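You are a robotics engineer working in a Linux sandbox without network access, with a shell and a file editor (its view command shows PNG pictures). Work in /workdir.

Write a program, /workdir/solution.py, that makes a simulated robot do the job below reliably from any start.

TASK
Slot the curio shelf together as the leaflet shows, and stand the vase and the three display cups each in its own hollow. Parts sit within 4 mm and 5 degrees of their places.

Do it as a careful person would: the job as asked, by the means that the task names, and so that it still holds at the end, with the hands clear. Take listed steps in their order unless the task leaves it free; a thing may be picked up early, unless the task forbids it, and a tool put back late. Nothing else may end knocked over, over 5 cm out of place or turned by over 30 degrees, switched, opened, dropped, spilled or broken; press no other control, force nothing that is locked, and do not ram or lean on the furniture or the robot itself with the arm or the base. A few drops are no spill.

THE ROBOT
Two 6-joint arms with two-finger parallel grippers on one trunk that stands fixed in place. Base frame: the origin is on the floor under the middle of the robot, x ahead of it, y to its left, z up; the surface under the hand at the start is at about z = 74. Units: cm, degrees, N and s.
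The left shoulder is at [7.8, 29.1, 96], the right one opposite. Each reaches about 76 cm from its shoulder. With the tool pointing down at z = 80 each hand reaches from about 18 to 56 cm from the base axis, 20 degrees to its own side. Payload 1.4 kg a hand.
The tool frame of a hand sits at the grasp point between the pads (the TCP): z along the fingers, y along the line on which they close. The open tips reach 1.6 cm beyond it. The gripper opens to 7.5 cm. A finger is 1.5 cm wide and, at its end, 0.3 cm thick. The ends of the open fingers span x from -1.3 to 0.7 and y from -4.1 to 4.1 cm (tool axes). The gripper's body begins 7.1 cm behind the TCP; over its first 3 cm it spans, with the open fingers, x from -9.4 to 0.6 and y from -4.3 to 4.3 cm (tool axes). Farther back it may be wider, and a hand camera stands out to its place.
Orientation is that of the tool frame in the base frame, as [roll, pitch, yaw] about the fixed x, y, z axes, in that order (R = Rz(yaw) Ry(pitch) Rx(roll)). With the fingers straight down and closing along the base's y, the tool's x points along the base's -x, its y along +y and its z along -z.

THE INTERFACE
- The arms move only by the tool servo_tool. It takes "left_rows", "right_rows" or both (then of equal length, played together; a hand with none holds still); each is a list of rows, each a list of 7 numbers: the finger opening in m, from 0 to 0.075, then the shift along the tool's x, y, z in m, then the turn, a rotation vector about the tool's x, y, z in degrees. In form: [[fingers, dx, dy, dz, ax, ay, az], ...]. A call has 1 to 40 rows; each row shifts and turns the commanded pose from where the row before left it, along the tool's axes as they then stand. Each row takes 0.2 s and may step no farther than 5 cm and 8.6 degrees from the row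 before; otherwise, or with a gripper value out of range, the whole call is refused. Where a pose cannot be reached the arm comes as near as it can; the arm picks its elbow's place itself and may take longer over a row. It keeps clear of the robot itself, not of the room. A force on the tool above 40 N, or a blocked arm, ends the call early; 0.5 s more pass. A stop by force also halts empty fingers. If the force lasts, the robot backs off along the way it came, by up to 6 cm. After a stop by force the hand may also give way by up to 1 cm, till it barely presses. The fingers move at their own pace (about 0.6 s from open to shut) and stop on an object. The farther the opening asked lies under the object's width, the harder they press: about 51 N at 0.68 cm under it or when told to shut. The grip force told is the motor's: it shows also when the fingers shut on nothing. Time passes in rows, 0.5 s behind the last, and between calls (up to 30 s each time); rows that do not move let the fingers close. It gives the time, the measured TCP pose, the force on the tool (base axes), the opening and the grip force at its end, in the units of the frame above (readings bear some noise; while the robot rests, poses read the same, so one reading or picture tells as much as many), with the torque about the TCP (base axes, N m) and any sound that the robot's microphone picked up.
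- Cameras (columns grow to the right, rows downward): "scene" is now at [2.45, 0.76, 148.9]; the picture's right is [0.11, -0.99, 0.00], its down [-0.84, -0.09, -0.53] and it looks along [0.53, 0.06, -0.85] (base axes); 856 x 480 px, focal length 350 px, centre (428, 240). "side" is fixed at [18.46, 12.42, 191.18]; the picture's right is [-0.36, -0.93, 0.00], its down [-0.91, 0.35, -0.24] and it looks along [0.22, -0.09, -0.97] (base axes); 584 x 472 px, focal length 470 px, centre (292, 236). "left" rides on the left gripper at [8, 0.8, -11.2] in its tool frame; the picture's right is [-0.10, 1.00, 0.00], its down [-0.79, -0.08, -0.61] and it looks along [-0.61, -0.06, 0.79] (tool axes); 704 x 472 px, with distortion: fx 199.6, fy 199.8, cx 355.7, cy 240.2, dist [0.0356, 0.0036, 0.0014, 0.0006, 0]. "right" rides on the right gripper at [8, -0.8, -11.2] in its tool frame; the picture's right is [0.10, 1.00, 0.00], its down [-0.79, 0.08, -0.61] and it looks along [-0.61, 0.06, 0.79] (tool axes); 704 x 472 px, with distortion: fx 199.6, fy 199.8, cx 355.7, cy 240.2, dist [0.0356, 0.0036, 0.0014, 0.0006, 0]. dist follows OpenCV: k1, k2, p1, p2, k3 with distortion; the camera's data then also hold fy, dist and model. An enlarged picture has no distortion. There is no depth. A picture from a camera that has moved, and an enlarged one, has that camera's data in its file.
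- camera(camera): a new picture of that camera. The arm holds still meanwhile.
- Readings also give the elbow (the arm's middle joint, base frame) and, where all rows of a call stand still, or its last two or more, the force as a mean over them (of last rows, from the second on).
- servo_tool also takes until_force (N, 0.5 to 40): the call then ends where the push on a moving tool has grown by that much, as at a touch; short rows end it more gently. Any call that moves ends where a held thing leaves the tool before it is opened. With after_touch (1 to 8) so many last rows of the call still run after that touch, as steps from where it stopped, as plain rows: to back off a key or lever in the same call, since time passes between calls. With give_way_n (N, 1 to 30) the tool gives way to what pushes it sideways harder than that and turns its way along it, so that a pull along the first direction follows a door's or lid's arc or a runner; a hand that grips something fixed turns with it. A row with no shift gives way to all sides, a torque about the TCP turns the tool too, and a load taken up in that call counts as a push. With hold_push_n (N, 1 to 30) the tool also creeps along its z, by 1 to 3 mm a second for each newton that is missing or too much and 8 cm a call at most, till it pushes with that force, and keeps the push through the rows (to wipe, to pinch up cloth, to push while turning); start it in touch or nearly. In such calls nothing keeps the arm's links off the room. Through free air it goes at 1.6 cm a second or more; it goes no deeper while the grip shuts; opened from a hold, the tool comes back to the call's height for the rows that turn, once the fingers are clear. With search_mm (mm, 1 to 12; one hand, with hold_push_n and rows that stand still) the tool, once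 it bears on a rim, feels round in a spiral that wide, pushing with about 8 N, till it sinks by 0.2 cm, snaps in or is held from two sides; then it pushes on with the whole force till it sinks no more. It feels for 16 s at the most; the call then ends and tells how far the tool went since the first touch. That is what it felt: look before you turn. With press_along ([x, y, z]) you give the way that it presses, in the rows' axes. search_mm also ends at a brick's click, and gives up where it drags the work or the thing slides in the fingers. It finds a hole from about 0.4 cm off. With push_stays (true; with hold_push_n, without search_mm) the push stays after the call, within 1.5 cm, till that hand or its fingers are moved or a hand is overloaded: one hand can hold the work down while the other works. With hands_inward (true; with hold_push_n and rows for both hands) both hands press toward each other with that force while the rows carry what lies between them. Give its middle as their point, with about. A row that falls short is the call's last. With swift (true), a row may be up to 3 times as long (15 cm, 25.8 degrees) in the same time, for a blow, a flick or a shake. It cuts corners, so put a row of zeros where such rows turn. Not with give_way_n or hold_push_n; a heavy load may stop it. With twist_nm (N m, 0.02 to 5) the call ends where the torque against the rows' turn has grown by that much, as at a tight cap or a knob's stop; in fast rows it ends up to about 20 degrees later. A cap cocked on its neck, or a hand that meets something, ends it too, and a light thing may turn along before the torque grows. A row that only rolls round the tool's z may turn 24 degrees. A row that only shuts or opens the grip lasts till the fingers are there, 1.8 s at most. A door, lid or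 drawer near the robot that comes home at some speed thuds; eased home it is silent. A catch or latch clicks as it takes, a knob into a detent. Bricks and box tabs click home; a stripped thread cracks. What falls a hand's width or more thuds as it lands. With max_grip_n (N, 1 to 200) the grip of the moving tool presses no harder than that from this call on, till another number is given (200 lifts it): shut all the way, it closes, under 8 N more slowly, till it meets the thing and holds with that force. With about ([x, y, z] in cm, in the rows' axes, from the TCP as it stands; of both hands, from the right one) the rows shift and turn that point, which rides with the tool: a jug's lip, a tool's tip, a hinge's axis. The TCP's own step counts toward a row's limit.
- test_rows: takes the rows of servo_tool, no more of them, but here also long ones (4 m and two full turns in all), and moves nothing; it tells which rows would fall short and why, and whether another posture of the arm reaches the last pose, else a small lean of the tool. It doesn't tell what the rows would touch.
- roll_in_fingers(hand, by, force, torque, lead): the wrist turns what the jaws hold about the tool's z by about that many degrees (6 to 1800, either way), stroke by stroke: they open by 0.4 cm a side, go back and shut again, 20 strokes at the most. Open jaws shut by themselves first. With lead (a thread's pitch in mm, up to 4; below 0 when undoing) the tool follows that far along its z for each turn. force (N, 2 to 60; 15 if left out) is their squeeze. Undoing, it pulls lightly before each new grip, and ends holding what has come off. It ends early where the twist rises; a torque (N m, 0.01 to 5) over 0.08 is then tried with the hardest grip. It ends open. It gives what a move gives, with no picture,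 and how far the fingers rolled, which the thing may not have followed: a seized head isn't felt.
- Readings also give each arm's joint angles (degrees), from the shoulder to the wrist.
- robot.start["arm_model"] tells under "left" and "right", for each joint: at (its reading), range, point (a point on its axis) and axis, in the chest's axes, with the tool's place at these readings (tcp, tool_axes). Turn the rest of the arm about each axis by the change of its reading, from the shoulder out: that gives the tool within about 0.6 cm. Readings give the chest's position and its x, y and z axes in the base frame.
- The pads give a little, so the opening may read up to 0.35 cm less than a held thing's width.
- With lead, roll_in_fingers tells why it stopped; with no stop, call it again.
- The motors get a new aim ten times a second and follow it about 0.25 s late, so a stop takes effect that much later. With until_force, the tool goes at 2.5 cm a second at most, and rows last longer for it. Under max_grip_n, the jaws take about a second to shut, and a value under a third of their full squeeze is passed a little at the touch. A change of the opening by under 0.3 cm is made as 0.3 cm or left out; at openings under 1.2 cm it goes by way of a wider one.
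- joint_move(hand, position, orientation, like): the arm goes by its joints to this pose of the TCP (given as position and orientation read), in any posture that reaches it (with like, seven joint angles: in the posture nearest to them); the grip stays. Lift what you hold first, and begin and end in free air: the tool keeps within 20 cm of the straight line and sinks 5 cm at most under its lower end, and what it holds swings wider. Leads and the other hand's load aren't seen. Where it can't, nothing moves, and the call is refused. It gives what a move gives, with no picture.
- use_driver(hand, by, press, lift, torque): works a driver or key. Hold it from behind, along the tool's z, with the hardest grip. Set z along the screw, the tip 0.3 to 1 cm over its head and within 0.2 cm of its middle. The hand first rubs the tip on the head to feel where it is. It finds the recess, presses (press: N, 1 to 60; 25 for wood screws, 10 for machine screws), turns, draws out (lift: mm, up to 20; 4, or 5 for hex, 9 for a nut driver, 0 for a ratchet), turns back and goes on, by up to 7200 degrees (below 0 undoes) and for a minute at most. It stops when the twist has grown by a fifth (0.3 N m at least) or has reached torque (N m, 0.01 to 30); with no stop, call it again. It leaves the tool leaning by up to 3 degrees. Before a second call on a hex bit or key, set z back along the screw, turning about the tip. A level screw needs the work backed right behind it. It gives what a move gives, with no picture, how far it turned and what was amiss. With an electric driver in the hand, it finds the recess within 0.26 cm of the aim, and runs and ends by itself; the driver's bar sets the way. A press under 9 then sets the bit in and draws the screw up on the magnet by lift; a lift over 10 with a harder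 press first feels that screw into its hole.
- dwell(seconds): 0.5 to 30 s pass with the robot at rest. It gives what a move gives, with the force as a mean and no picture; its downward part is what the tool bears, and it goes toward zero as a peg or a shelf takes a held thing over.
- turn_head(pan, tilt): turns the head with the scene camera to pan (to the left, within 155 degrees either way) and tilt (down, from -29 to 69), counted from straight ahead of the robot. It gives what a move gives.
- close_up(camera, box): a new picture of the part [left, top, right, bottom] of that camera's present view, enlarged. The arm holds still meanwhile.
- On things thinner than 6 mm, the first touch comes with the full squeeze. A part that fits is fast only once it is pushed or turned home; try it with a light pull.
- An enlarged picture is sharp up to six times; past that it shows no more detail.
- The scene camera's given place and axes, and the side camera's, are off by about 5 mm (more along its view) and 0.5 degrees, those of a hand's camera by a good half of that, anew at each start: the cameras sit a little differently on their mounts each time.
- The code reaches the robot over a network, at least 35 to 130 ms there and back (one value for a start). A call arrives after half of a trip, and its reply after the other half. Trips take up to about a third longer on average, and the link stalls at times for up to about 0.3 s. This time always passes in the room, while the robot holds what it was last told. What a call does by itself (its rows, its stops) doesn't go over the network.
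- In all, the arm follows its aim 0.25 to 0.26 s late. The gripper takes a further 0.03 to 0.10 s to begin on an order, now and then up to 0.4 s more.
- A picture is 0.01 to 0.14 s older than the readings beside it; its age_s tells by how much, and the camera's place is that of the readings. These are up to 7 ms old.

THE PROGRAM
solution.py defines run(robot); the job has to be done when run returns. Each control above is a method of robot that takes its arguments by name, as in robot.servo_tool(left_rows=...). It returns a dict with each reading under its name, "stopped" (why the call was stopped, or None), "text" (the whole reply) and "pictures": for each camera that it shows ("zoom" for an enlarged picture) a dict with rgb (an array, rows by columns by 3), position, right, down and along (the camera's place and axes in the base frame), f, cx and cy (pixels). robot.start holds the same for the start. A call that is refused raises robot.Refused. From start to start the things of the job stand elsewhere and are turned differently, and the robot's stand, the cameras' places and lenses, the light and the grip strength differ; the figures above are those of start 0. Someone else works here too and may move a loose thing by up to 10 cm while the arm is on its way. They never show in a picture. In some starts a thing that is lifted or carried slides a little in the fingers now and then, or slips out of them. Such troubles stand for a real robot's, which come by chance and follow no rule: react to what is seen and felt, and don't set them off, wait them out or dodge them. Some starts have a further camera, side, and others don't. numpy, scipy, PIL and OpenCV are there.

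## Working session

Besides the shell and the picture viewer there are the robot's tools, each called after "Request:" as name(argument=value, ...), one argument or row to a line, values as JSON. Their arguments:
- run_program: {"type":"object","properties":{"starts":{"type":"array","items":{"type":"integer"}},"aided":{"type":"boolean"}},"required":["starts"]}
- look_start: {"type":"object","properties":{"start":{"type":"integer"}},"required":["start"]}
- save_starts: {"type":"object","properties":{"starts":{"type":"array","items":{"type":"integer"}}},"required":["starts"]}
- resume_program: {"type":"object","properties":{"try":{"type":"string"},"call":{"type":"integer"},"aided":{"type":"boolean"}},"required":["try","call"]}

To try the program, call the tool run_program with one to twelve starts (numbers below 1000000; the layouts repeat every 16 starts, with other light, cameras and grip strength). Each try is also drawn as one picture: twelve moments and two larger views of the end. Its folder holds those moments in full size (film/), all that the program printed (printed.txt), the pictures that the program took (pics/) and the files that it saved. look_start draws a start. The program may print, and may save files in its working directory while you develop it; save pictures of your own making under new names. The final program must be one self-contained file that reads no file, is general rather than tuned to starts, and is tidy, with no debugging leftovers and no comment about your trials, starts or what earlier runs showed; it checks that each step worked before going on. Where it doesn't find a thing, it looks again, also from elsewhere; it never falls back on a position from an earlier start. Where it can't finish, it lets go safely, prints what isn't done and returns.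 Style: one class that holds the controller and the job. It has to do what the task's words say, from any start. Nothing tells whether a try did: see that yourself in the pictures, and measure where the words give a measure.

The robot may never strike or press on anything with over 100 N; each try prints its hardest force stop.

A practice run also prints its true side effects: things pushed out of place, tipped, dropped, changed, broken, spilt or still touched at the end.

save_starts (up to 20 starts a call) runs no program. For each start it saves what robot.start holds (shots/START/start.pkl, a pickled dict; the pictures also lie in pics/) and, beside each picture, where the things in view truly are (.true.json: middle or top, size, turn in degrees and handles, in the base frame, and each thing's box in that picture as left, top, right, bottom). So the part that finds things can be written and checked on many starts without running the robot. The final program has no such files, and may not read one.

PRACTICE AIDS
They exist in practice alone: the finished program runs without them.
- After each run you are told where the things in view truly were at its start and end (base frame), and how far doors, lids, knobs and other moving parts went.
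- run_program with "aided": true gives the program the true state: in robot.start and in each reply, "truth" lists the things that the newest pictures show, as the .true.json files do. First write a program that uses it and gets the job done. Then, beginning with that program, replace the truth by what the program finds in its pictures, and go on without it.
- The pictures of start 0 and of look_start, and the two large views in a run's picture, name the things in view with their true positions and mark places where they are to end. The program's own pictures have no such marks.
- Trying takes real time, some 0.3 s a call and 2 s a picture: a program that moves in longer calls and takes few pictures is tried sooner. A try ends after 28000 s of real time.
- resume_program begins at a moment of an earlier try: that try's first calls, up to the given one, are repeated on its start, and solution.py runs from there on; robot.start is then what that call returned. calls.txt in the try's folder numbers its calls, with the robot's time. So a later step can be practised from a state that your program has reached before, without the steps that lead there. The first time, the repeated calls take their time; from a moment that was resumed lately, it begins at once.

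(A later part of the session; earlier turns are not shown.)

```bash
cd /workdir; ls -la; ls src; wc -l src/*.py
```

```text
total 196
drwxr-xr-x  9 agent agent  4096 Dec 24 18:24 .
drwxr-xr-x 22 root  root   4096 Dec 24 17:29 ..
drwxr-xr-x  2 agent agent  4096 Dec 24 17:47 __pycache__
-rw-r--r--  1 agent agent   131 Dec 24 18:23 build.py
-rw-r--r--  1 agent agent   967 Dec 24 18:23 dbg.py
-rw-r--r--  1 agent agent  1743 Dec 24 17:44 dev.py
-rw-r--r--  1 agent agent 41745 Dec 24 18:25 job.py
-rw-r--r--  1 agent agent  1673 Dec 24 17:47 kin.py
-rw-r--r--  1 agent agent  1559 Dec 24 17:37 lib0.py
-rw-r--r--  1 agent agent   806 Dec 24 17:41 mont.py
drwxr-xr-x  2 agent agent  4096 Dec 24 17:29 pics
-rw-r--r--  1 agent agent  1126 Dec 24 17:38 reach.py
drwxr-xr-x 27 agent agent  4096 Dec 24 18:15 runs
drwxr-xr-x 18 agent agent  4096 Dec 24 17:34 shots
-rw-r--r--  1 agent agent   497 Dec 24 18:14 solution.py
drwxr-xr-x  2 agent agent  4096 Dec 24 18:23 src
drwxr-xr-x  3 agent agent  4096 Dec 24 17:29 start0
-rw-r--r--  1 agent agent 27728 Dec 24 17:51 sweep.npy
-rw-r--r--  1 agent agent  1614 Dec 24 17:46 t1.py
-rw-r--r--  1 agent agent  1365 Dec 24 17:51 t2.py
-rw-r--r--  1 agent agent  1902 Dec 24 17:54 t3.py
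-rw-r--r--  1 agent agent   694 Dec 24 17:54 t4.py
-rw-r--r--  1 agent agent  1743 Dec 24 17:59 t5.py
-rw-r--r--  1 agent agent  1003 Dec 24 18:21 tc.py
-rw-r--r--  1 agent agent   515 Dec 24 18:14 tk.py
-rw-r--r--  1 agent agent  2074 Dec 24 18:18 tl.py
-rw-r--r--  1 agent agent   367 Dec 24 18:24 tl2.py
-rw-r--r--  1 agent agent  1385 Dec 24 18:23 ts.py
drwxr-xr-x  2 agent agent  4096 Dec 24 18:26 v
-rw-r--r--  1 agent agent 10256 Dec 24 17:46 vis.py
a_geometry.py
b_shapes.py
c_vision.py
e_world.py
f_arms.py
  138 src/a_geometry.py
  242 src/b_shapes.py
  134 src/c_vision.py
  327 src/e_world.py
    9 src/f_arms.py
  850 total
```

```bash
cd /workdir; cat src/a_geometry.py src/b_shapes.py
```

```text
"""Slots the curio shelf together and stands the vase and the cups in their hollows.

Lengths are in cm and joint angles in degrees. A pose is a 4 x 4 matrix; a twist is a
shift followed by a rotation vector in radians. Most helpers also take stacks of them.
"""
from itertools import product
from types import SimpleNamespace

import cv2
import numpy as np
from numpy.linalg import inv, norm
from scipy.linalg import block_diag
from scipy.spatial import ConvexHull
from scipy.spatial.transform import Rotation

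# ---------------------------------------------------------------------------- geometry

X, Y, Z = np.eye(3)
SAME = np.eye(4)
DEGREE = np.pi / 180
TABLE = 74.0


def unit(v):
    return v / np.maximum(norm(v, axis=-1, keepdims=True), 1e-12)


def dot(a, b):
    return (a * b).sum(-1)


def twist(v):
    v = np.asarray(v, float)
    pose = np.tile(SAME, v.shape[:-1] + (1, 1))
    turns = Rotation.from_rotvec(v[..., 3:].reshape(-1, 3)).as_matrix()
    pose[..., :3, :3] = turns.reshape(v.shape[:-1] + (3, 3))
    pose[..., :3, 3] = v[..., :3]
    return pose


def untwist(pose):
    turns = Rotation.from_matrix(pose[..., :3, :3].reshape(-1, 3, 3)).as_rotvec()
    return np.concatenate([pose[..., :3, 3], turns.reshape(pose.shape[:-2] + (3,))], -1)


def shift(x=0.0, y=0.0, z=0.0):
    return twist(np.stack(np.broadcast_arrays(x, y, z, 0, 0, 0), -1))


def turn(axis, degrees):
    return twist(np.multiply.outer(np.radians(degrees), np.r_[0, 0, 0, axis]))


def frame(axes, origin):
    """The pose with these columns, made exactly orthogonal."""
    u, _, v = np.linalg.svd(axes)
    return np.vstack([np.c_[u @ v, origin], SAME[3]])


def rotate(pose, vectors):
    return vectors @ np.swapaxes(pose[..., :3, :3], -1, -2)


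def carry(pose, points):
    return rotate(pose, points) + pose[..., None, :3, 3]


def heading(pose):
    return np.degrees(np.arctan2(pose[..., 1, 0], pose[..., 0, 0]))


def lean(pose):
    return np.degrees(np.arccos(np.clip(pose[..., 2, 2], -1, 1)))


def spread(shifts, degrees):
    """The covariance of a twist with these standard deviations."""
    return np.diag(np.r_[np.ones(3) * shifts, np.ones(3) * degrees * DEGREE] ** 2 + 1e-10)


# ---------------------------------------------------------------------------- the arms

SIDES = {"left": 1, "right": -1}
LOWEST = np.array([-148, -88, 2, -88, 2, -118.0])
HIGHEST = np.array([173, 118, 175, 88, 178, 118.0])
PARKED = np.array([0, -10, 75, 50, 90, 0.0])
UPPER_ARM, FOREARM, ELBOW_BEND = 26.4, 25.22, 13.76
WRIST_LINK = 7.4
WRIST_TO_TOOL = np.array([4.32, 0, 16.68])
FRICTION = np.array([0.35, 0.9, 1.15, 0.75, 0.7, 0.7])
POINTING_DOWN = turn(Y, 180)


def joint_axes(sign):
    return np.array([-sign * Z, Y, Y, Y, -sign * X, -sign * Z])


def arm_frames(sign, joints):
    """The frames behind the six joints, then the tool's, in the chest's frame."""
    links = [shift(6, 30 * sign), shift(2), shift(z=UPPER_ARM),
             turn(Y, -ELBOW_BEND) @ shift(z=FOREARM) @ turn(Y, ELBOW_BEND),
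             shift(z=WRIST_LINK) @ turn(X, 90 * sign), SAME]
    frames = [SAME]
    for k, axis in enumerate(joint_axes(sign)):
        frames.append(frames[-1] @ links[k] @ turn(axis, joints[..., k]))
    return np.stack(frames[1:] + [frames[-1] @ shift(*WRIST_TO_TOOL)], -3)


def arm_joints(sign, tool):
    """The joint angles for a tool pose in the chest's frame, and the reach left over."""
    x, z = tool[..., :3, 0], tool[..., :3, 2]
    wrist = tool[..., :3, 3] - tool[..., :3, :3] @ WRIST_TO_TOOL - [6, 30 * sign, 0]
    outward = unit(wrist * [1, 1, 0])
    across = np.cross(Z, outward)
    pitch = np.arctan2(dot(z, outward), z[..., 2]) % (2 * np.pi)
    link = np.sin(pitch)[..., None] * outward + np.cos(pitch)[..., None] * Z
    unrolled = np.cross(across, link)
    out = dot(wrist, outward) - 2 - WRIST_LINK * np.sin(pitch)
    up = wrist[..., 2] - WRIST_LINK * np.cos(pitch)
    span = np.hypot(out, up)
    bend = np.arccos(np.clip((span ** 2 - UPPER_ARM ** 2 - FOREARM ** 2)
                             / (2 * UPPER_ARM * FOREARM), -1, 1))
    shoulder = np.arctan2(out, up) - np.arctan2(FOREARM * np.sin(bend),
                                                UPPER_ARM + FOREARM * np.cos(bend))
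    elbow = bend + ELBOW_BEND * DEGREE
    joints = [-sign * np.arctan2(outward[..., 1], outward[..., 0]), shoulder, elbow,
              pitch - shoulder - elbow, np.arccos(np.clip(-sign * dot(z, across), -1, 1)),
              -sign * np.arctan2(dot(np.cross(unrolled, x), z), dot(unrolled, x))]
    return np.degrees(np.stack(joints, -1)), UPPER_ARM + FOREARM - span


def jacobian(sign, frames, point):
    """The twist of a point on the hand for one degree of each joint, one row a joint."""
    axes = np.einsum("...kij,kj->...ki", frames[..., :6, :3, :3], joint_axes(sign))
    levers = point[..., None, :] - frames[..., :6, :3, 3]
    return np.concatenate([np.cross(axes, levers), axes], -1) * DEGREE


# ---------------------------------------------------------------------------- the kit

EDGE_STEP = 0.1
TENON = 1.4
HOLLOW_DEPTH = 0.3
HALF_TURN = turn(Z, 180)
QUARTER_TURNS = turn(Z, [0, 90, 180, 270])

# Mean and spread of redness, blueness and lightness, as logarithms against the table top.
COLOURS = {
    "table": ((0, 0, 0), (0.05, 0.04, 0.45)),
    "dark wood": ((0.22, -0.13, -1.1), (0.1, 0.1, 0.4)),
    "red wood": ((0.47, -0.4, -0.8), (0.13, 0.16, 0.5)),
    "pale wood": ((0.04, -0.25, -0.15), (0.08, 0.12, 0.5)),
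    "white": ((-0.03, 0.1, 0.2), (0.05, 0.05, 0.25)),
    "blue": ((-0.25, 0.55, -0.9), (0.2, 0.3, 0.7)),
    "yellow": ((0.22, -0.9, -0.65), (0.13, 0.35, 0.7)),
    "red": ((0.9, -0.4, -1.1), (0.3, 0.3, 0.7)),
}


def solid(corners):
    """A convex solid: its planes, and a ball around it."""
    corners = np.asarray(corners, float)
    centre = corners.mean(0)
    planes = np.unique(ConvexHull(corners).equations.round(5), axis=0)
    return planes, centre, norm(corners - centre, axis=1).max()


def block(low, high):
    return solid(list(product(*zip(low, high))))


def placed(pose, solids):
    back = inv(pose)
    return [(planes @ back, carry(pose, centre)[0], radius) for planes, centre, radius in solids]


def clearance(points, solids, enough=np.inf):
    """The distance of each point to the nearest solid, told up to `enough`."""
    flat = points.reshape(-1, 3)
    gap = np.full(len(flat), float(enough))
    for planes, centre, radius in solids:
        near = np.flatnonzero(dot(flat - centre, flat - centre) < (radius + enough) ** 2)
        outside = (planes[:, :3] @ flat[near].T + planes[:, 3:]).max(0)
        gap[near] = np.minimum(gap[near], outside)
    return gap.reshape(points.shape[:-1])


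def hidden(eye, points, solids):
    """Which of the points lie behind a solid, seen from the eye."""
    rays = unit(points - eye)
    behind = np.zeros(len(points), bool)
    for planes, centre, radius in solids:
        tangent = np.sqrt(max(dot(centre - eye, centre - eye) - radius ** 2, 0)) or -np.inf
        near = np.flatnonzero(rays @ (centre - eye) > tangent)
        start = planes[:, :3] @ eye + planes[:, 3] + 0.03
        change = (points[near] - eye) @ planes[:, :3].T + 1e-9
        crossing = -start / change
        enters = np.where(change < 0, crossing, 0).max(1, initial=0)
        behind[near] |= enters < np.where(change > 0, crossing, 1).min(1, initial=1)
    return behind


def edge(start, end, faces, widths=(9, 9)):
    """Samples of an edge: point, direction, the two faces' normals and their widths."""
    start, end = np.array(start, float), np.array(end, float)
    way = unit(end - start)
    along = np.arange(0.15, norm(end - start) - 0.1, EDGE_STEP)[:, None]
    return np.c_[start + along * way, np.tile(np.r_[way, *faces, *widths], (len(along), 1))]


def ring(centre, radius, normal):
    angle = np.arange(0, 2 * np.pi, EDGE_STEP / radius)[:, None]
    spokes = np.cos(angle) * Y + np.sin(angle) * np.cross(normal, Y)
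    return np.c_[centre + radius * spokes, np.cross(normal, spokes),
                 np.tile(np.r_[normal, normal, 9, 9], (len(angle), 1))]


def border(corners, normal):
    return [edge(a, b, (normal, normal)) for a, b in zip(corners, np.roll(corners, 1, 0))]


def slab(size, colour, slots=(), hollow=None, through=True):
    """A board or block, with slots at these places along it and a hollow (place, radius)."""
    half, axes, edges = np.array(size) / 2, np.eye(3), []
    for k, s, t in product(range(3), (-1, 1), (-1, 1)):
        i, j = (k + 1) % 3, (k + 2) % 3
        middle, reach = half * (s * axes[i] + t * axes[j]), half * axes[k]
        edges.append(edge(middle - reach, middle + reach, (s * axes[i], t * axes[j]),
                          (size[j], size[i])))
    mouth = np.array([[-1, -1, 0], [1, -1, 0], [1, 1, 0], [-1, 1, 0]]) * [0.65, 1.65, 0]
    for x, side in product(slots, (1, -1) if through else (1,)):
        edges += border(mouth + [x, 0, side * half[2]], side * Z)
    if hollow:
        edges.append(ring(np.array([hollow[0], 0, half[2]]), hollow[1], Z))
    rim = [(x, y, 1) for x in np.linspace(-1, 1, 6) for y in (-1, 1)] + [(-1, 0, 1), (1, 0, 1)]
    return SimpleNamespace(
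        half=half, colour=colour, edges=np.vstack(edges), solids=[block(-half, half)],
        inside=rim * (half - [0.7, 0.7, 0.3]), outside=rim * (half + [1.3, 1.3, -0.3]),
        cloud=np.vstack([rim * half, rim * half * [1, 1, -1]]))


def upright(body, holes):
    """A plate with a chamfered tenon at each end."""
    shoulder, edges, solids = body / 2, [], [block((-0.6, -2.9, -body / 2), (0.6, 2.9, body / 2))]
    neck, tip = shoulder + TENON - 0.3, shoulder + TENON
    for s in (-1, 1):
        edges += [ring(np.array([0.6 * s, 0, z]), 1.1, s * X) for z in holes]
        edges += [edge((0.6 * s, 2.9 * t, -shoulder), (0.6 * s, 2.9 * t, shoulder),
                       (s * X, t * Y), (5.8, 1.2)) for t in (-1, 1)]
    for s, up in product((-1, 1), (-1, 1)):
        z0, z1, z2 = up * shoulder, up * neck, up * tip
        bevel_x, bevel_y = unit(1.2 * s * X + up * Z), unit(1.2 * s * Y + up * Z)
        edges += [
            edge((-0.6, 2.9 * s, z0), (0.6, 2.9 * s, z0), (s * Y, up * Z), (body, 1.3)),
            edge((0.35 * s, -1.35, z2), (0.35 * s, 1.35, z2), (bevel_x, up * Z), (0.2, 0.2)),
            edge((-0.35, 1.35 * s, z2), (0.35, 1.35 * s, z2), (bevel_y, up * Z), (0.2, 0.2)),
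            edge((0.6 * s, -1.6, z1), (0.6 * s, 1.6, z1), (bevel_x, s * X), (0.2, 0.2))]
        for t in (-1, 1):
            x, faces = 0.6 * t, (t * X, s * Y)
            edges += [edge((x, 1.6 * s, z0), (x, 2.9 * s, z0), (t * X, up * Z), (body, 1.2)),
                      edge((x, 1.6 * s, z0), (x, 1.6 * s, z1), faces, (3.2, 1.2))]
    corners = np.array(list(product((-1, 1), repeat=3)))
    solids.append(solid(np.vstack([corners * [0.6, 1.6, neck], corners * [0.35, 1.35, tip]])))
    rim = [(0, y, z) for z in np.linspace(-1, 1, 4) for y in (-1, 1)]
    half = np.array([0.6, 2.9, tip])
    return SimpleNamespace(
        half=half, colour="red wood", edges=np.vstack(edges), solids=solids,
        inside=np.vstack([rim * np.array([0, 2.2, shoulder - 0.6]), [Z * neck, -Z * neck]]),
        outside=rim * (half + 1.3),
        cloud=np.vstack([corners * [0.6, 2.9, shoulder], corners * [0.4, 1.4, tip], rim * half * 0.6]))


def vessel(profile, colour, waist=None):
    """A round thing from its (radius, height) profile; convex above and below the waist."""
    profile = np.array(profile, float) - [0, profile[-1][1] / 2]
    arc = np.r_[0, np.cumsum(norm(np.diff(profile, axis=0), axis=1))]
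    fine = np.stack([np.interp(np.arange(0, arc[-1], 0.05), arc, p) for p in profile.T], 1)
    slope = unit(np.gradient(cv2.GaussianBlur(fine, (1, 7), 0, borderType=cv2.BORDER_REPLICATE),
                             axis=0))

    def spun(section, count):
        turns = turn(Z, np.linspace(0, 360, count + 1))
        return rotate(turns, np.insert(section, 1, 0, axis=1))

    pieces = [profile[1:-1]] if waist is None else [profile[1:waist + 1], profile[waist:-1]]
    radius, top = profile.max(0)
    return SimpleNamespace(
        half=np.array([radius, radius, top]), colour=colour, edges=None,
        surface=np.concatenate([spun(fine, 90), spun(slope[:, ::-1] * [1, -1], 90)], -1),
        solids=[solid(spun(np.r_[p[:-1:2], p[-1:]], 10).reshape(-1, 3)) for p in pieces],
        inside=spun(profile[2:-1:2] * [0.55, 0.9], 4)[1:].reshape(-1, 3),
        outside=spun(np.array([[radius + 1.6, 0]]), 8)[1:].reshape(-1, 3),
        cloud=spun(profile[1:-1:2], 8)[1:].reshape(-1, 3))


def leaflet():
    """The folded card that stands behind the plinth."""
    half = np.array([21.1, 9.65, 13.05])
    face = np.array([[-1, -1, -1], [1, -1, -1], [1, 0.58, 1], [-1, 0.58, 1]]) * half
    rim = np.vstack([np.linspace(a, b, 6) for a, b in zip(face, np.roll(face, 1, 0))])
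    middle = face.mean(0)
    return SimpleNamespace(
        half=half, colour="white", edges=np.vstack(border(face, unit(Z - 1.7 * Y))),
        solids=[solid(np.vstack([face, face[:2] * [1, -1, 1]]))], cloud=rim,
        inside=middle + (rim - middle) * 0.96, outside=middle + (rim - middle) * 1.06)


CUP = [(1.1, 0), (1.45, 0), (1.9, 0.5), (2.2, 1.2), (2.35, 2.0), (2.4, 2.5), (2.55, 2.62),
       (2.55, 2.8), (2.38, 2.9), (2.25, 2.9)]
VASE = [(1.4, 0), (1.7, 0), (2.15, 1.5), (2.45, 3.1), (2.47, 4.9), (2.2, 5.8), (1.1, 7.3),
        (1.0, 8.2), (1.0, 9.0), (1.3, 9.4), (1.25, 9.6), (1.0, 9.6)]
POSTS = [f"short upright {k}" for k in range(1, 6)]
UPRIGHTS = POSTS + ["tall upright"]
BOARDS = ["long board", "medium board", "short board"]
VESSELS = ["blue cup", "yellow cup", "red cup", "vase"]
SHAPES = {
    "leaflet": leaflet(),
    "plinth": slab((33, 11, 2.6), "dark wood", (-13.5, 0.5, 13.5), (7, 2), through=False),
    "rack": slab((18, 17, 2), "pale wood"),
    "long board": slab((23, 5.8, 1.2), "red wood", (-9.5, -5.2, 4.8, 9.5), (-0.2, 1.75)),
    "medium board": slab((18, 5.8, 1.2), "red wood", (-7, 1, 7), (-3.3, 1.75)),
    "short board": slab((15, 5.8, 1.2), "red wood", (-5, 5), (0, 1.75)),
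    "tall upright": upright(13.2, (-3.3, 3.3)),
    **dict.fromkeys(POSTS, upright(6, (0,))),
    **{f"{colour} cup": vessel(CUP, colour) for colour in ("blue", "yellow", "red")},
    "vase": vessel(VASE, "white", waist=6),
}
RACK_SEATS = list(product((-6, 0, 6), (-4.8, 4.8)))
RACK_FLOOR = -0.4

# The leaflet's steps: the part, and where its underside's middle goes in the plinth's frame.
STEPS = [
    ("short upright", -13.5, -0.1), ("short upright", 0.5, -0.1), ("tall upright", 13.5, -0.1),
    ("medium board", -6.5, 7.3),
    ("blue cup", -9.8, 8.5 - HOLLOW_DEPTH), ("vase", 7, 1.3 - HOLLOW_DEPTH),
    ("short upright", -5.5, 7.1),
    ("long board", 4, 14.5),
    ("yellow cup", 3.8, 15.7 - HOLLOW_DEPTH),
    ("short upright", -1.2, 14.3), ("short upright", 8.8, 14.3),
    ("short board", 3.8, 21.7),
    ("red cup", 3.8, 22.9 - HOLLOW_DEPTH),
]


def rests(name):
    """The ways in which a part can rest on the table: its pose there and the yaws to try."""
    half = SHAPES[name].half
    standing, lying = shift(z=half[2]), shift(z=half[0]) @ turn(Y, 90)
    if name == "leaflet":
        return [(standing, range(-124, -54, 2))]
    if name == "vase":
        return [(standing, [0]), (lying, range(0, 360, 15))]
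    if name in VESSELS:
        return [(standing, [0])]
    return [(lying if name in UPRIGHTS else standing, range(0, 180, 5))]


# The hand in the tool's frame: one finger with its pad at y = 0, the body and the camera.
FINGER = np.array([(-0.9, 0, 1.6), (0.7, 0, 1.6), (-0.9, 0.3, 1.6), (0.7, 0.3, 1.6),
                   (-10.2, 0, -5.6), (0.9, 0, -5.6), (-10.2, 2.3, -5.6), (0.9, 2.3, -5.6),
                   (-9.4, 0, -7.1), (0.6, 2.3, -7.1), (0.6, 0, -7.1), (-9.4, 2.3, -7.1)])
FINGER_SOLIDS = {side: [solid(FINGER * [1, side, 1])] for side in (-1, 1)}
HAND_SOLIDS = [block((-9.4, -4.3, -10.1), (1.0, 4.3, -5.8)),
               block((-7.6, -3.3, -19), (-1, 3.3, -10))]
CAMERA_SOLIDS = [block((7.3, -2, -13.8), (10.3, 2, -10.8)), block((-1, -1.3, -13.5), (8, 1.3, -11.5))]
LINK_SOLIDS = [block((-3.5, -3.5, -3), (3.5, 3.5, UPPER_ARM + 3))]
CHEST_SOLIDS = [block((-15, -41, -10), (15.8, 41, -6.3))]


def hand_balls(opening):
    """Balls (centre, radius) that fill the hand, in the tool's frame."""
    finger = [(-0.7, 1.45, 0.15), (0.5, 1.45, 0.15), (-2, 0, 0.35), (0.4, 0, 0.35),
              (-4, -2.3, 0.65), (-1.8, -2.3, 0.65), (0.2, -2.3, 0.65), (-6.6, -4, 0.9),
              (-0.1, -4, 0.9)] + [(x, -5.9, 1.15) for x in (-9, -6, -3, -0.3)]
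    balls = [(x, side * (opening / 2 + r), z, r) for x, z, r in finger for side in (-1, 1)]
    balls += [(x, y, -8.6, 1.7) for x in (-7.8, -4.4, -1) for y in (-2.7, 0, 2.7)]
    balls += [(-4.3, 0, -13, 3.5), (1, 0, -12.5, 1.3), (4.5, 0, -12.5, 1.3), (8.8, 0, -12.3, 2.3)]
    return np.array(balls)
```

```bash
cd /workdir; cat src/c_vision.py src/f_arms.py; cat build.py ts.py dbg.py tl.py solution.py
```

```text
# ---------------------------------------------------------------------------- pictures

CAMERA_MOUNTS = {
    side: frame(np.array([[-0.0975 * s, 0.9952, 0], [-0.787, -0.077 * s, -0.612],
                          [-0.609, -0.0597 * s, 0.791]]).T, [8, 0.8 * s, -11.2])
    for side, s in SIDES.items()}
DIRECTIONS = 12


def picture_pose(picture):
    return frame(np.c_[picture["right"], picture["down"], picture["along"]], picture["position"])


def make_view(camera, picture):
    """A picture without distortion, with its gradients relative to the local brightness."""
    smooth = cv2.GaussianBlur(picture["rgb"].astype(np.float32), (0, 0), 1.0)
    gain = 1 / (cv2.blur(smooth.mean(2), (7, 7)) + 25)[..., None]
    return SimpleNamespace(
        camera=camera, rgb=picture["rgb"], f=picture["f"], size=np.array(smooth.shape[1::-1]),
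        centre=np.array([picture["cx"], picture["cy"]]) - 0.5, edge_maps=None,
        gx=cv2.Sobel(smooth, -1, 1, 0, scale=1 / 8) * gain,
        gy=cv2.Sobel(smooth, -1, 0, 1, scale=1 / 8) * gain)


def pixels(view, points):
    return view.centre + view.f * points[..., :2] / np.maximum(points[..., 2:], 1e-3)


def lookup(image, spots):
    """The image's values at these pixels; beyond its border those at the border."""
    columns = np.clip(spots[..., 0] + 0.5, 0, image.shape[1] - 1).astype(int)
    rows = np.clip(spots[..., 1] + 0.5, 0, image.shape[0] - 1).astype(int)
    return image[rows, columns]


def tints(rgb):
    red, green, blue = np.moveaxis(np.log(cv2.GaussianBlur(rgb.astype(np.float32), (0, 0), 2) + 5), -1, 0)
    return np.dstack([red - green, blue - (red + green) / 2, (red + green + blue) / 3])


def likeness(tint, colour):
    mean, deviation = np.float32(COLOURS[colour])
    return np.exp(-0.5 * (((tint - mean) / deviation) ** 2).sum(-1))


def outline(shape, eye, focal):
    """Points and directions of the shape's edges that face an eye, all in the shape's frame."""
    if shape.edges is None:
        grid = shape.surface
        facing = dot(eye - grid[..., :3], grid[..., 3:])
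        found = []
        for a, b in ((np.s_[:-1], np.s_[1:]), (np.s_[:, :-1], np.s_[:, 1:])):
            flips = facing[a] * facing[b] < 0
            share = (facing[a][flips] / (facing[a][flips] - facing[b][flips]))[:, None]
            found.append(grid[a][flips] * (1 - share) + grid[b][flips] * share)
        points, normals = np.hsplit(np.vstack(found), 2)
        return points, unit(np.cross(normals, eye - points))
    edges = shape.edges
    rays = eye - edges[:, :3]
    first, second = dot(edges[:, 6:9], rays), dot(edges[:, 9:12], rays)
    narrower = np.minimum(first * edges[:, 12], second * edges[:, 13]) * focal / dot(rays, rays)
    shown = ((first > 0) != (second > 0)) | ((first > 0) & (narrower > 3))
    return edges[shown, :3], edges[shown, 3:6]


def image_normals(view, pose, points, directions):
    """The pixels of edge points and the edges' normals there; pose leads to the camera."""
    spots = pixels(view, carry(pose, points))
    way = unit(pixels(view, carry(pose, points + 0.01 * directions)) - spots)
    return spots, way[:, ::-1] * [-1, 1]


def edge_candidates(view, spots, normals, reach):
    """The four strongest parallel edges within reach of each spot: offsets and weights."""
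    steps = np.arange(-reach - 1, reach + 2, dtype=np.float32)
    gx = gy = 0
    for aside in (-2, 0, 2):
        starts = spots + aside * normals[:, ::-1] * [1, -1]
        where = (starts[:, None] + steps[:, None] * normals[:, None]).astype(np.float32)
        gx = gx + cv2.remap(view.gx, where, None, cv2.INTER_LINEAR) / 3
        gy = gy + cv2.remap(view.gy, where, None, cv2.INTER_LINEAR) / 3
    nx, ny = normals.T[..., None, None]
    across, along = norm(gx * nx + gy * ny, axis=2), norm(gx * ny - gy * nx, axis=2)
    before, here, after = across[:, :-2], across[:, 1:-1], across[:, 2:]
    strength = np.where((here > before) & (here >= after), here - 2 * along[:, 1:-1], 0)
    vertex = 0.5 * (before - after) / np.minimum(before - 2 * here + after, -1e-9)
    best = np.argsort(-strength, axis=1)[:, :4]
    return (np.take_along_axis(steps[1:-1] + np.clip(vertex, -0.5, 0.5), best, 1),
            np.take_along_axis(np.clip((strength - 0.012) / 0.04, 0, 1), best, 1))


def edge_maps(view):
    """For each direction, every pixel's distance to an edge that runs that way."""
    if view.edge_maps is None:
        xx, xy, yy = [cv2.GaussianBlur(dot(a, b), (0, 0), 0.8) for a, b in
                      ((view.gx, view.gx), (view.gx, view.gy), (view.gy, view.gy))]
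        size, angle = 4000 * np.sqrt(np.hypot(xx - yy, 2 * xy)), np.arctan2(2 * xy, xx - yy) / 2
        found = cv2.Canny((size * np.cos(angle)).astype(np.int16),
                          (size * np.sin(angle)).astype(np.int16), 80, 140, L2gradient=True) > 0
        masks = [found & (np.cos(2 * (angle - k * np.pi / DIRECTIONS)) > np.cos(32 * DEGREE))
                 for k in range(DIRECTIONS)]
        view.edge_maps = np.stack([cv2.distanceTransform(np.uint8(~m), cv2.DIST_L2, 3) for m in masks])
    return view.edge_maps


def edge_search(view, pose, points, directions, covariance, rng):
    """A random search for the motions (pose @ motion) that lay the edges best on the picture."""
    maps, scale = edge_maps(view), np.linalg.cholesky(covariance)
    spots, normals = image_normals(view, pose, points, directions)
    bins = np.round(np.arctan2(normals[:, 1], normals[:, 0]) / np.pi * DIRECTIONS).astype(int)

    def moved(trials):
        return pixels(view, carry(pose @ twist(trials @ scale.T), points))

    def score(trials, tolerance):
        u, v = np.moveaxis(np.clip(moved(trials) + 0.5, 0, view.size - 1).astype(int), -1, 0)
        agreement = 1 / (1 + (maps[bins % DIRECTIONS, v, u] / tolerance) ** 2)
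        return agreement.mean(-1) - 0.004 * dot(trials, trials)

    trials = np.vstack([np.zeros(6), rng.normal(size=(2000, 6))])
    tolerance = max(2.0, np.median(norm(moved(trials[:50]) - spots, axis=-1)) / 4)
    trials = trials[np.argsort(-score(trials, tolerance))[:24]]
    for step in 0.4 * 0.68 ** np.arange(7):
        brood = trials[:, None] + step * rng.normal(size=(len(trials), 800 // len(trials), 6))
        brood[:, 0] = trials
        scores = score(brood, tolerance)
        best = np.argsort(-scores.max(1))[:max(4, int(0.7 * len(trials)))]
        trials, tolerance = brood[best, scores.argmax(1)[best]], max(1.5, 0.75 * tolerance)
    places = moved(trials)
    distinct = [k for k in range(len(trials))
                if all(norm(places[k] - places[j], axis=1).mean() > 2 for j in range(k))]
    return twist(trials[distinct] @ scale.T)


    # ------------------------------------------------------------------ the arms

    def new_arm(self, side):
        arm = SimpleNamespace(sign=SIDES[side])
        arm.joints = np.delete(self.reading[f"{side}_joint angles"], 2)
        return arm

    def hand_pose(self, side):
        return self.chest @ arm_frames(SIDES[side], self.arms[side].joints)[-1]
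import glob,sys
src=''.join(open(f).read() for f in sorted(glob.glob('/workdir/src/*.py')))
open('/workdir/job.py','w').write(src)
import sys,time,pickle,glob; exec(open('build.py').read())
from dbg import *; from job import *; from tl import pano; from lib0 import load,truth; from mont import mont
from types import SimpleNamespace as NS
def surveyed(s):
    p,_=pano(s); st=load(s-16); L=pickle.load(open(glob.glob(f'runs/01[01]_start{s}/log.pkl')[0],'rb')); st.update(L[0]['read'])
    j=CurioShelfJob(NS(start=st)); j.put('scene',picture_pose(p)); j.scene_doubt=spread((.5,.5,1),.5)
    v=make_view('scene',p); j.survey(v); return j,v
if __name__=='__main__':
  ims=[]
  for s in map(int,sys.argv[1:]):
    t0=time.time(); j,v=surveyed(s); t0=time.time()-t0; tr=truth(s-16)
    r=j.fit([v],{'scene':ANCHORED},(2,)); out=[]
    E={n:(j.pose(n)[:3,3]-true_of(j,n,tr)['centre'],(heading(j.pose(n))-true_of(j,n,tr)['yaw']+180)%360-180) for n in j.parts() if true_of(j,n,tr)}
    m=np.median([e[0] for e in E.values()],0)
    bad=[(n,(e[0]-m).round(1).tolist(),round(e[1])) for n,e in E.items() if norm(e[0]-m)>.6 or (n in('plinth','long board','medium board') and abs(e[1])>2)]
    print(s,'%.0fs'%t0,'off',m[:2],'wall %.1f'%(j.room[2][1][1]-25),'missing',[n for n in SHAPES if n not in j.local],'bad',bad,' '.join('%s%.2f'%(n[0],j.agreement(r,[n])) for n in j.parts()))
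    ims.append(draw(j,v,.5)); pickle.dump((j.local,j.parent,j.room,j.elbow_room),open(f'v/model{s}.pkl','wb'))
  mont(ims,'v/a.png',g=1,cols=2)
import numpy as np, cv2
import job as J
np.set_printoptions(precision=2,suppress=True,linewidth=170)
def draw(j,view,z=1,names=None,g=.7):
    im=np.ascontiguousarray((255*(view.rgb/255.)**g).astype(np.uint8)[:,:,::-1])
    if z!=1: im=cv2.resize(im,None,fx=z,fy=z,interpolation=cv2.INTER_CUBIC if z>1 else cv2.INTER_AREA)
    for n,(P,D) in j.visible_edges(view,names or j.parts()).items():
        for u in j.spots(view,J.carry(j.pose(n),P)):
            u=(u+.5)*z-.5; cv2.circle(im,(int(u[0]*16),int(u[1]*16)),10,(0,255,0),-1,cv2.LINE_AA,4)
    return im
TRUE={'plinth':'shelf plinth','long board':'long shelf board','medium board':'medium shelf board','short board':'short shelf board','vase':'bud vase','tall upright':'tall upright','rack':'slotted block'}
def true_of(j,n,tr):
    k=TRUE.get(n,'display cup' if 'cup' in n else n[:13]); c=[t for t in tr if t['name']==k]
    return min(c,key=lambda t:np.linalg.norm(t['centre']-j.pose(n)[:3,3])) if c else None
import pickle,glob,numpy as np,cv2
from lib0 import *; from mont import mont; from kin import *
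np.set_printoptions(precision=2,suppress=True,linewidth=170)
def pano(s):
    L=pickle.load(open(glob.glob(f'runs/01[01]_start{s}/log.pkl')[0],'rb'))
    t=[l['pic']['rgb'] for l in L[1:]]
    t=[k[:480,:856] if k.shape[0]>=480 else cv2.resize(k,(856,480)) for k in t]
    return dict(L[1]['pic'],rgb=np.hstack([np.vstack(t[:2]),np.vstack(t[2:])])),L[0]['truth']
if __name__=='__main__':
  res={}
  for s in range(16,32):
    p,tr=pano(s); tr=truth(s-16)
    o=ortho(p,[48,15,74],np.array([0,-1,0.]),np.array([-1,0,0.]),50,36,2).reshape(-1,3).astype(float); l=o.sum(1); ref=np.median(o[l>np.median(l)],0)
    def feat(P,r=2):
        u=proj(p,P).astype(int); c=np.log(np.median(p['rgb'][max(u[1]-r,0):u[1]+r+1,max(u[0]-r,0):u[0]+r+1].reshape(-1,3),0)/ref+.03)
        return [c[0]-c[1],c[2]-c[1],c.mean()]
    for t in tr:
        n=t['name']; M=T(Rz(t['yaw']),t['centre'])
        off={'shelf plinth':[-6,0,1.3],'long shelf board':[2.8,0,.6],'short shelf board':[3,1,.6],'display cup':[0,0,0],'bud vase':[0,0,0],'tall upright':[0,0,5.5]}.get(n)
        if off is None: continue
        f=feat((M@[*off,1])[:3],9 if n in('display cup','bud vase') else 3)
        if n=='display cup': n='blue' if f[1]>0.2 and f[0]<0 else 'red' if f[0]>.5 else 'yellow'
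        res.setdefault(n,[]).append(f)
    res.setdefault('wall',[]).append(feat(np.array([50,75,74.]),4))
    res.setdefault('ref',[]).append(ref)
  for n,f in res.items(): print(n,len(f),np.median(f,0),np.min(f,0),np.max(f,0))
  p,_=pano(19); ims=[]
  ims.append(grid(gam(ortho(p,[70,9,74],np.array([0,-1,0.]),np.array([-1,0,0.]),60,30,12),.7),60,30,12)[:,:,::-1])
  for s in (28,26,23):
    p,_=pano(s); o=ortho(p,[52,14,74],np.array([0,-1,0.]),np.array([-1,0,0.]),120,90,6).astype(np.float32); c=np.log(cv2.GaussianBlur(o,(0,0),2)+5); b=c[...,2]-(c[...,1]+c[...,0])/2; b-=np.median(b[200:400,200:500])
    ims.append(cv2.applyColorMap(np.clip(128+b*700,0,255).astype(np.uint8),cv2.COLORMAP_JET))
  mont(ims,'v/a.png',g=1)
import sys; sys.path.insert(0,'/workdir')
from dev import *
def run(robot):
    d=Dev(robot)
    for h in('left','right'): d.go(h,fk(h,[-25,-8,88,62,90,0]),step=3,rs=5,hold=3)
    r=robot.turn_head(pan=6,tilt=57)
    p=snap(d,'scene')
    k=p['f']/1050; w,h=856*k,480*k; cx,cy=428-10,240
    for i in(0,1):
        for j in(0,1): snap(d,'scene',[cx+(i-1)*w,cy+(j-1)*h,cx+i*w,cy+j*h])
    r=robot.close_up(camera='left',box=[0,0,704,472]); print([k for k in r]); print(r['text'][:500])
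    save(d)
```

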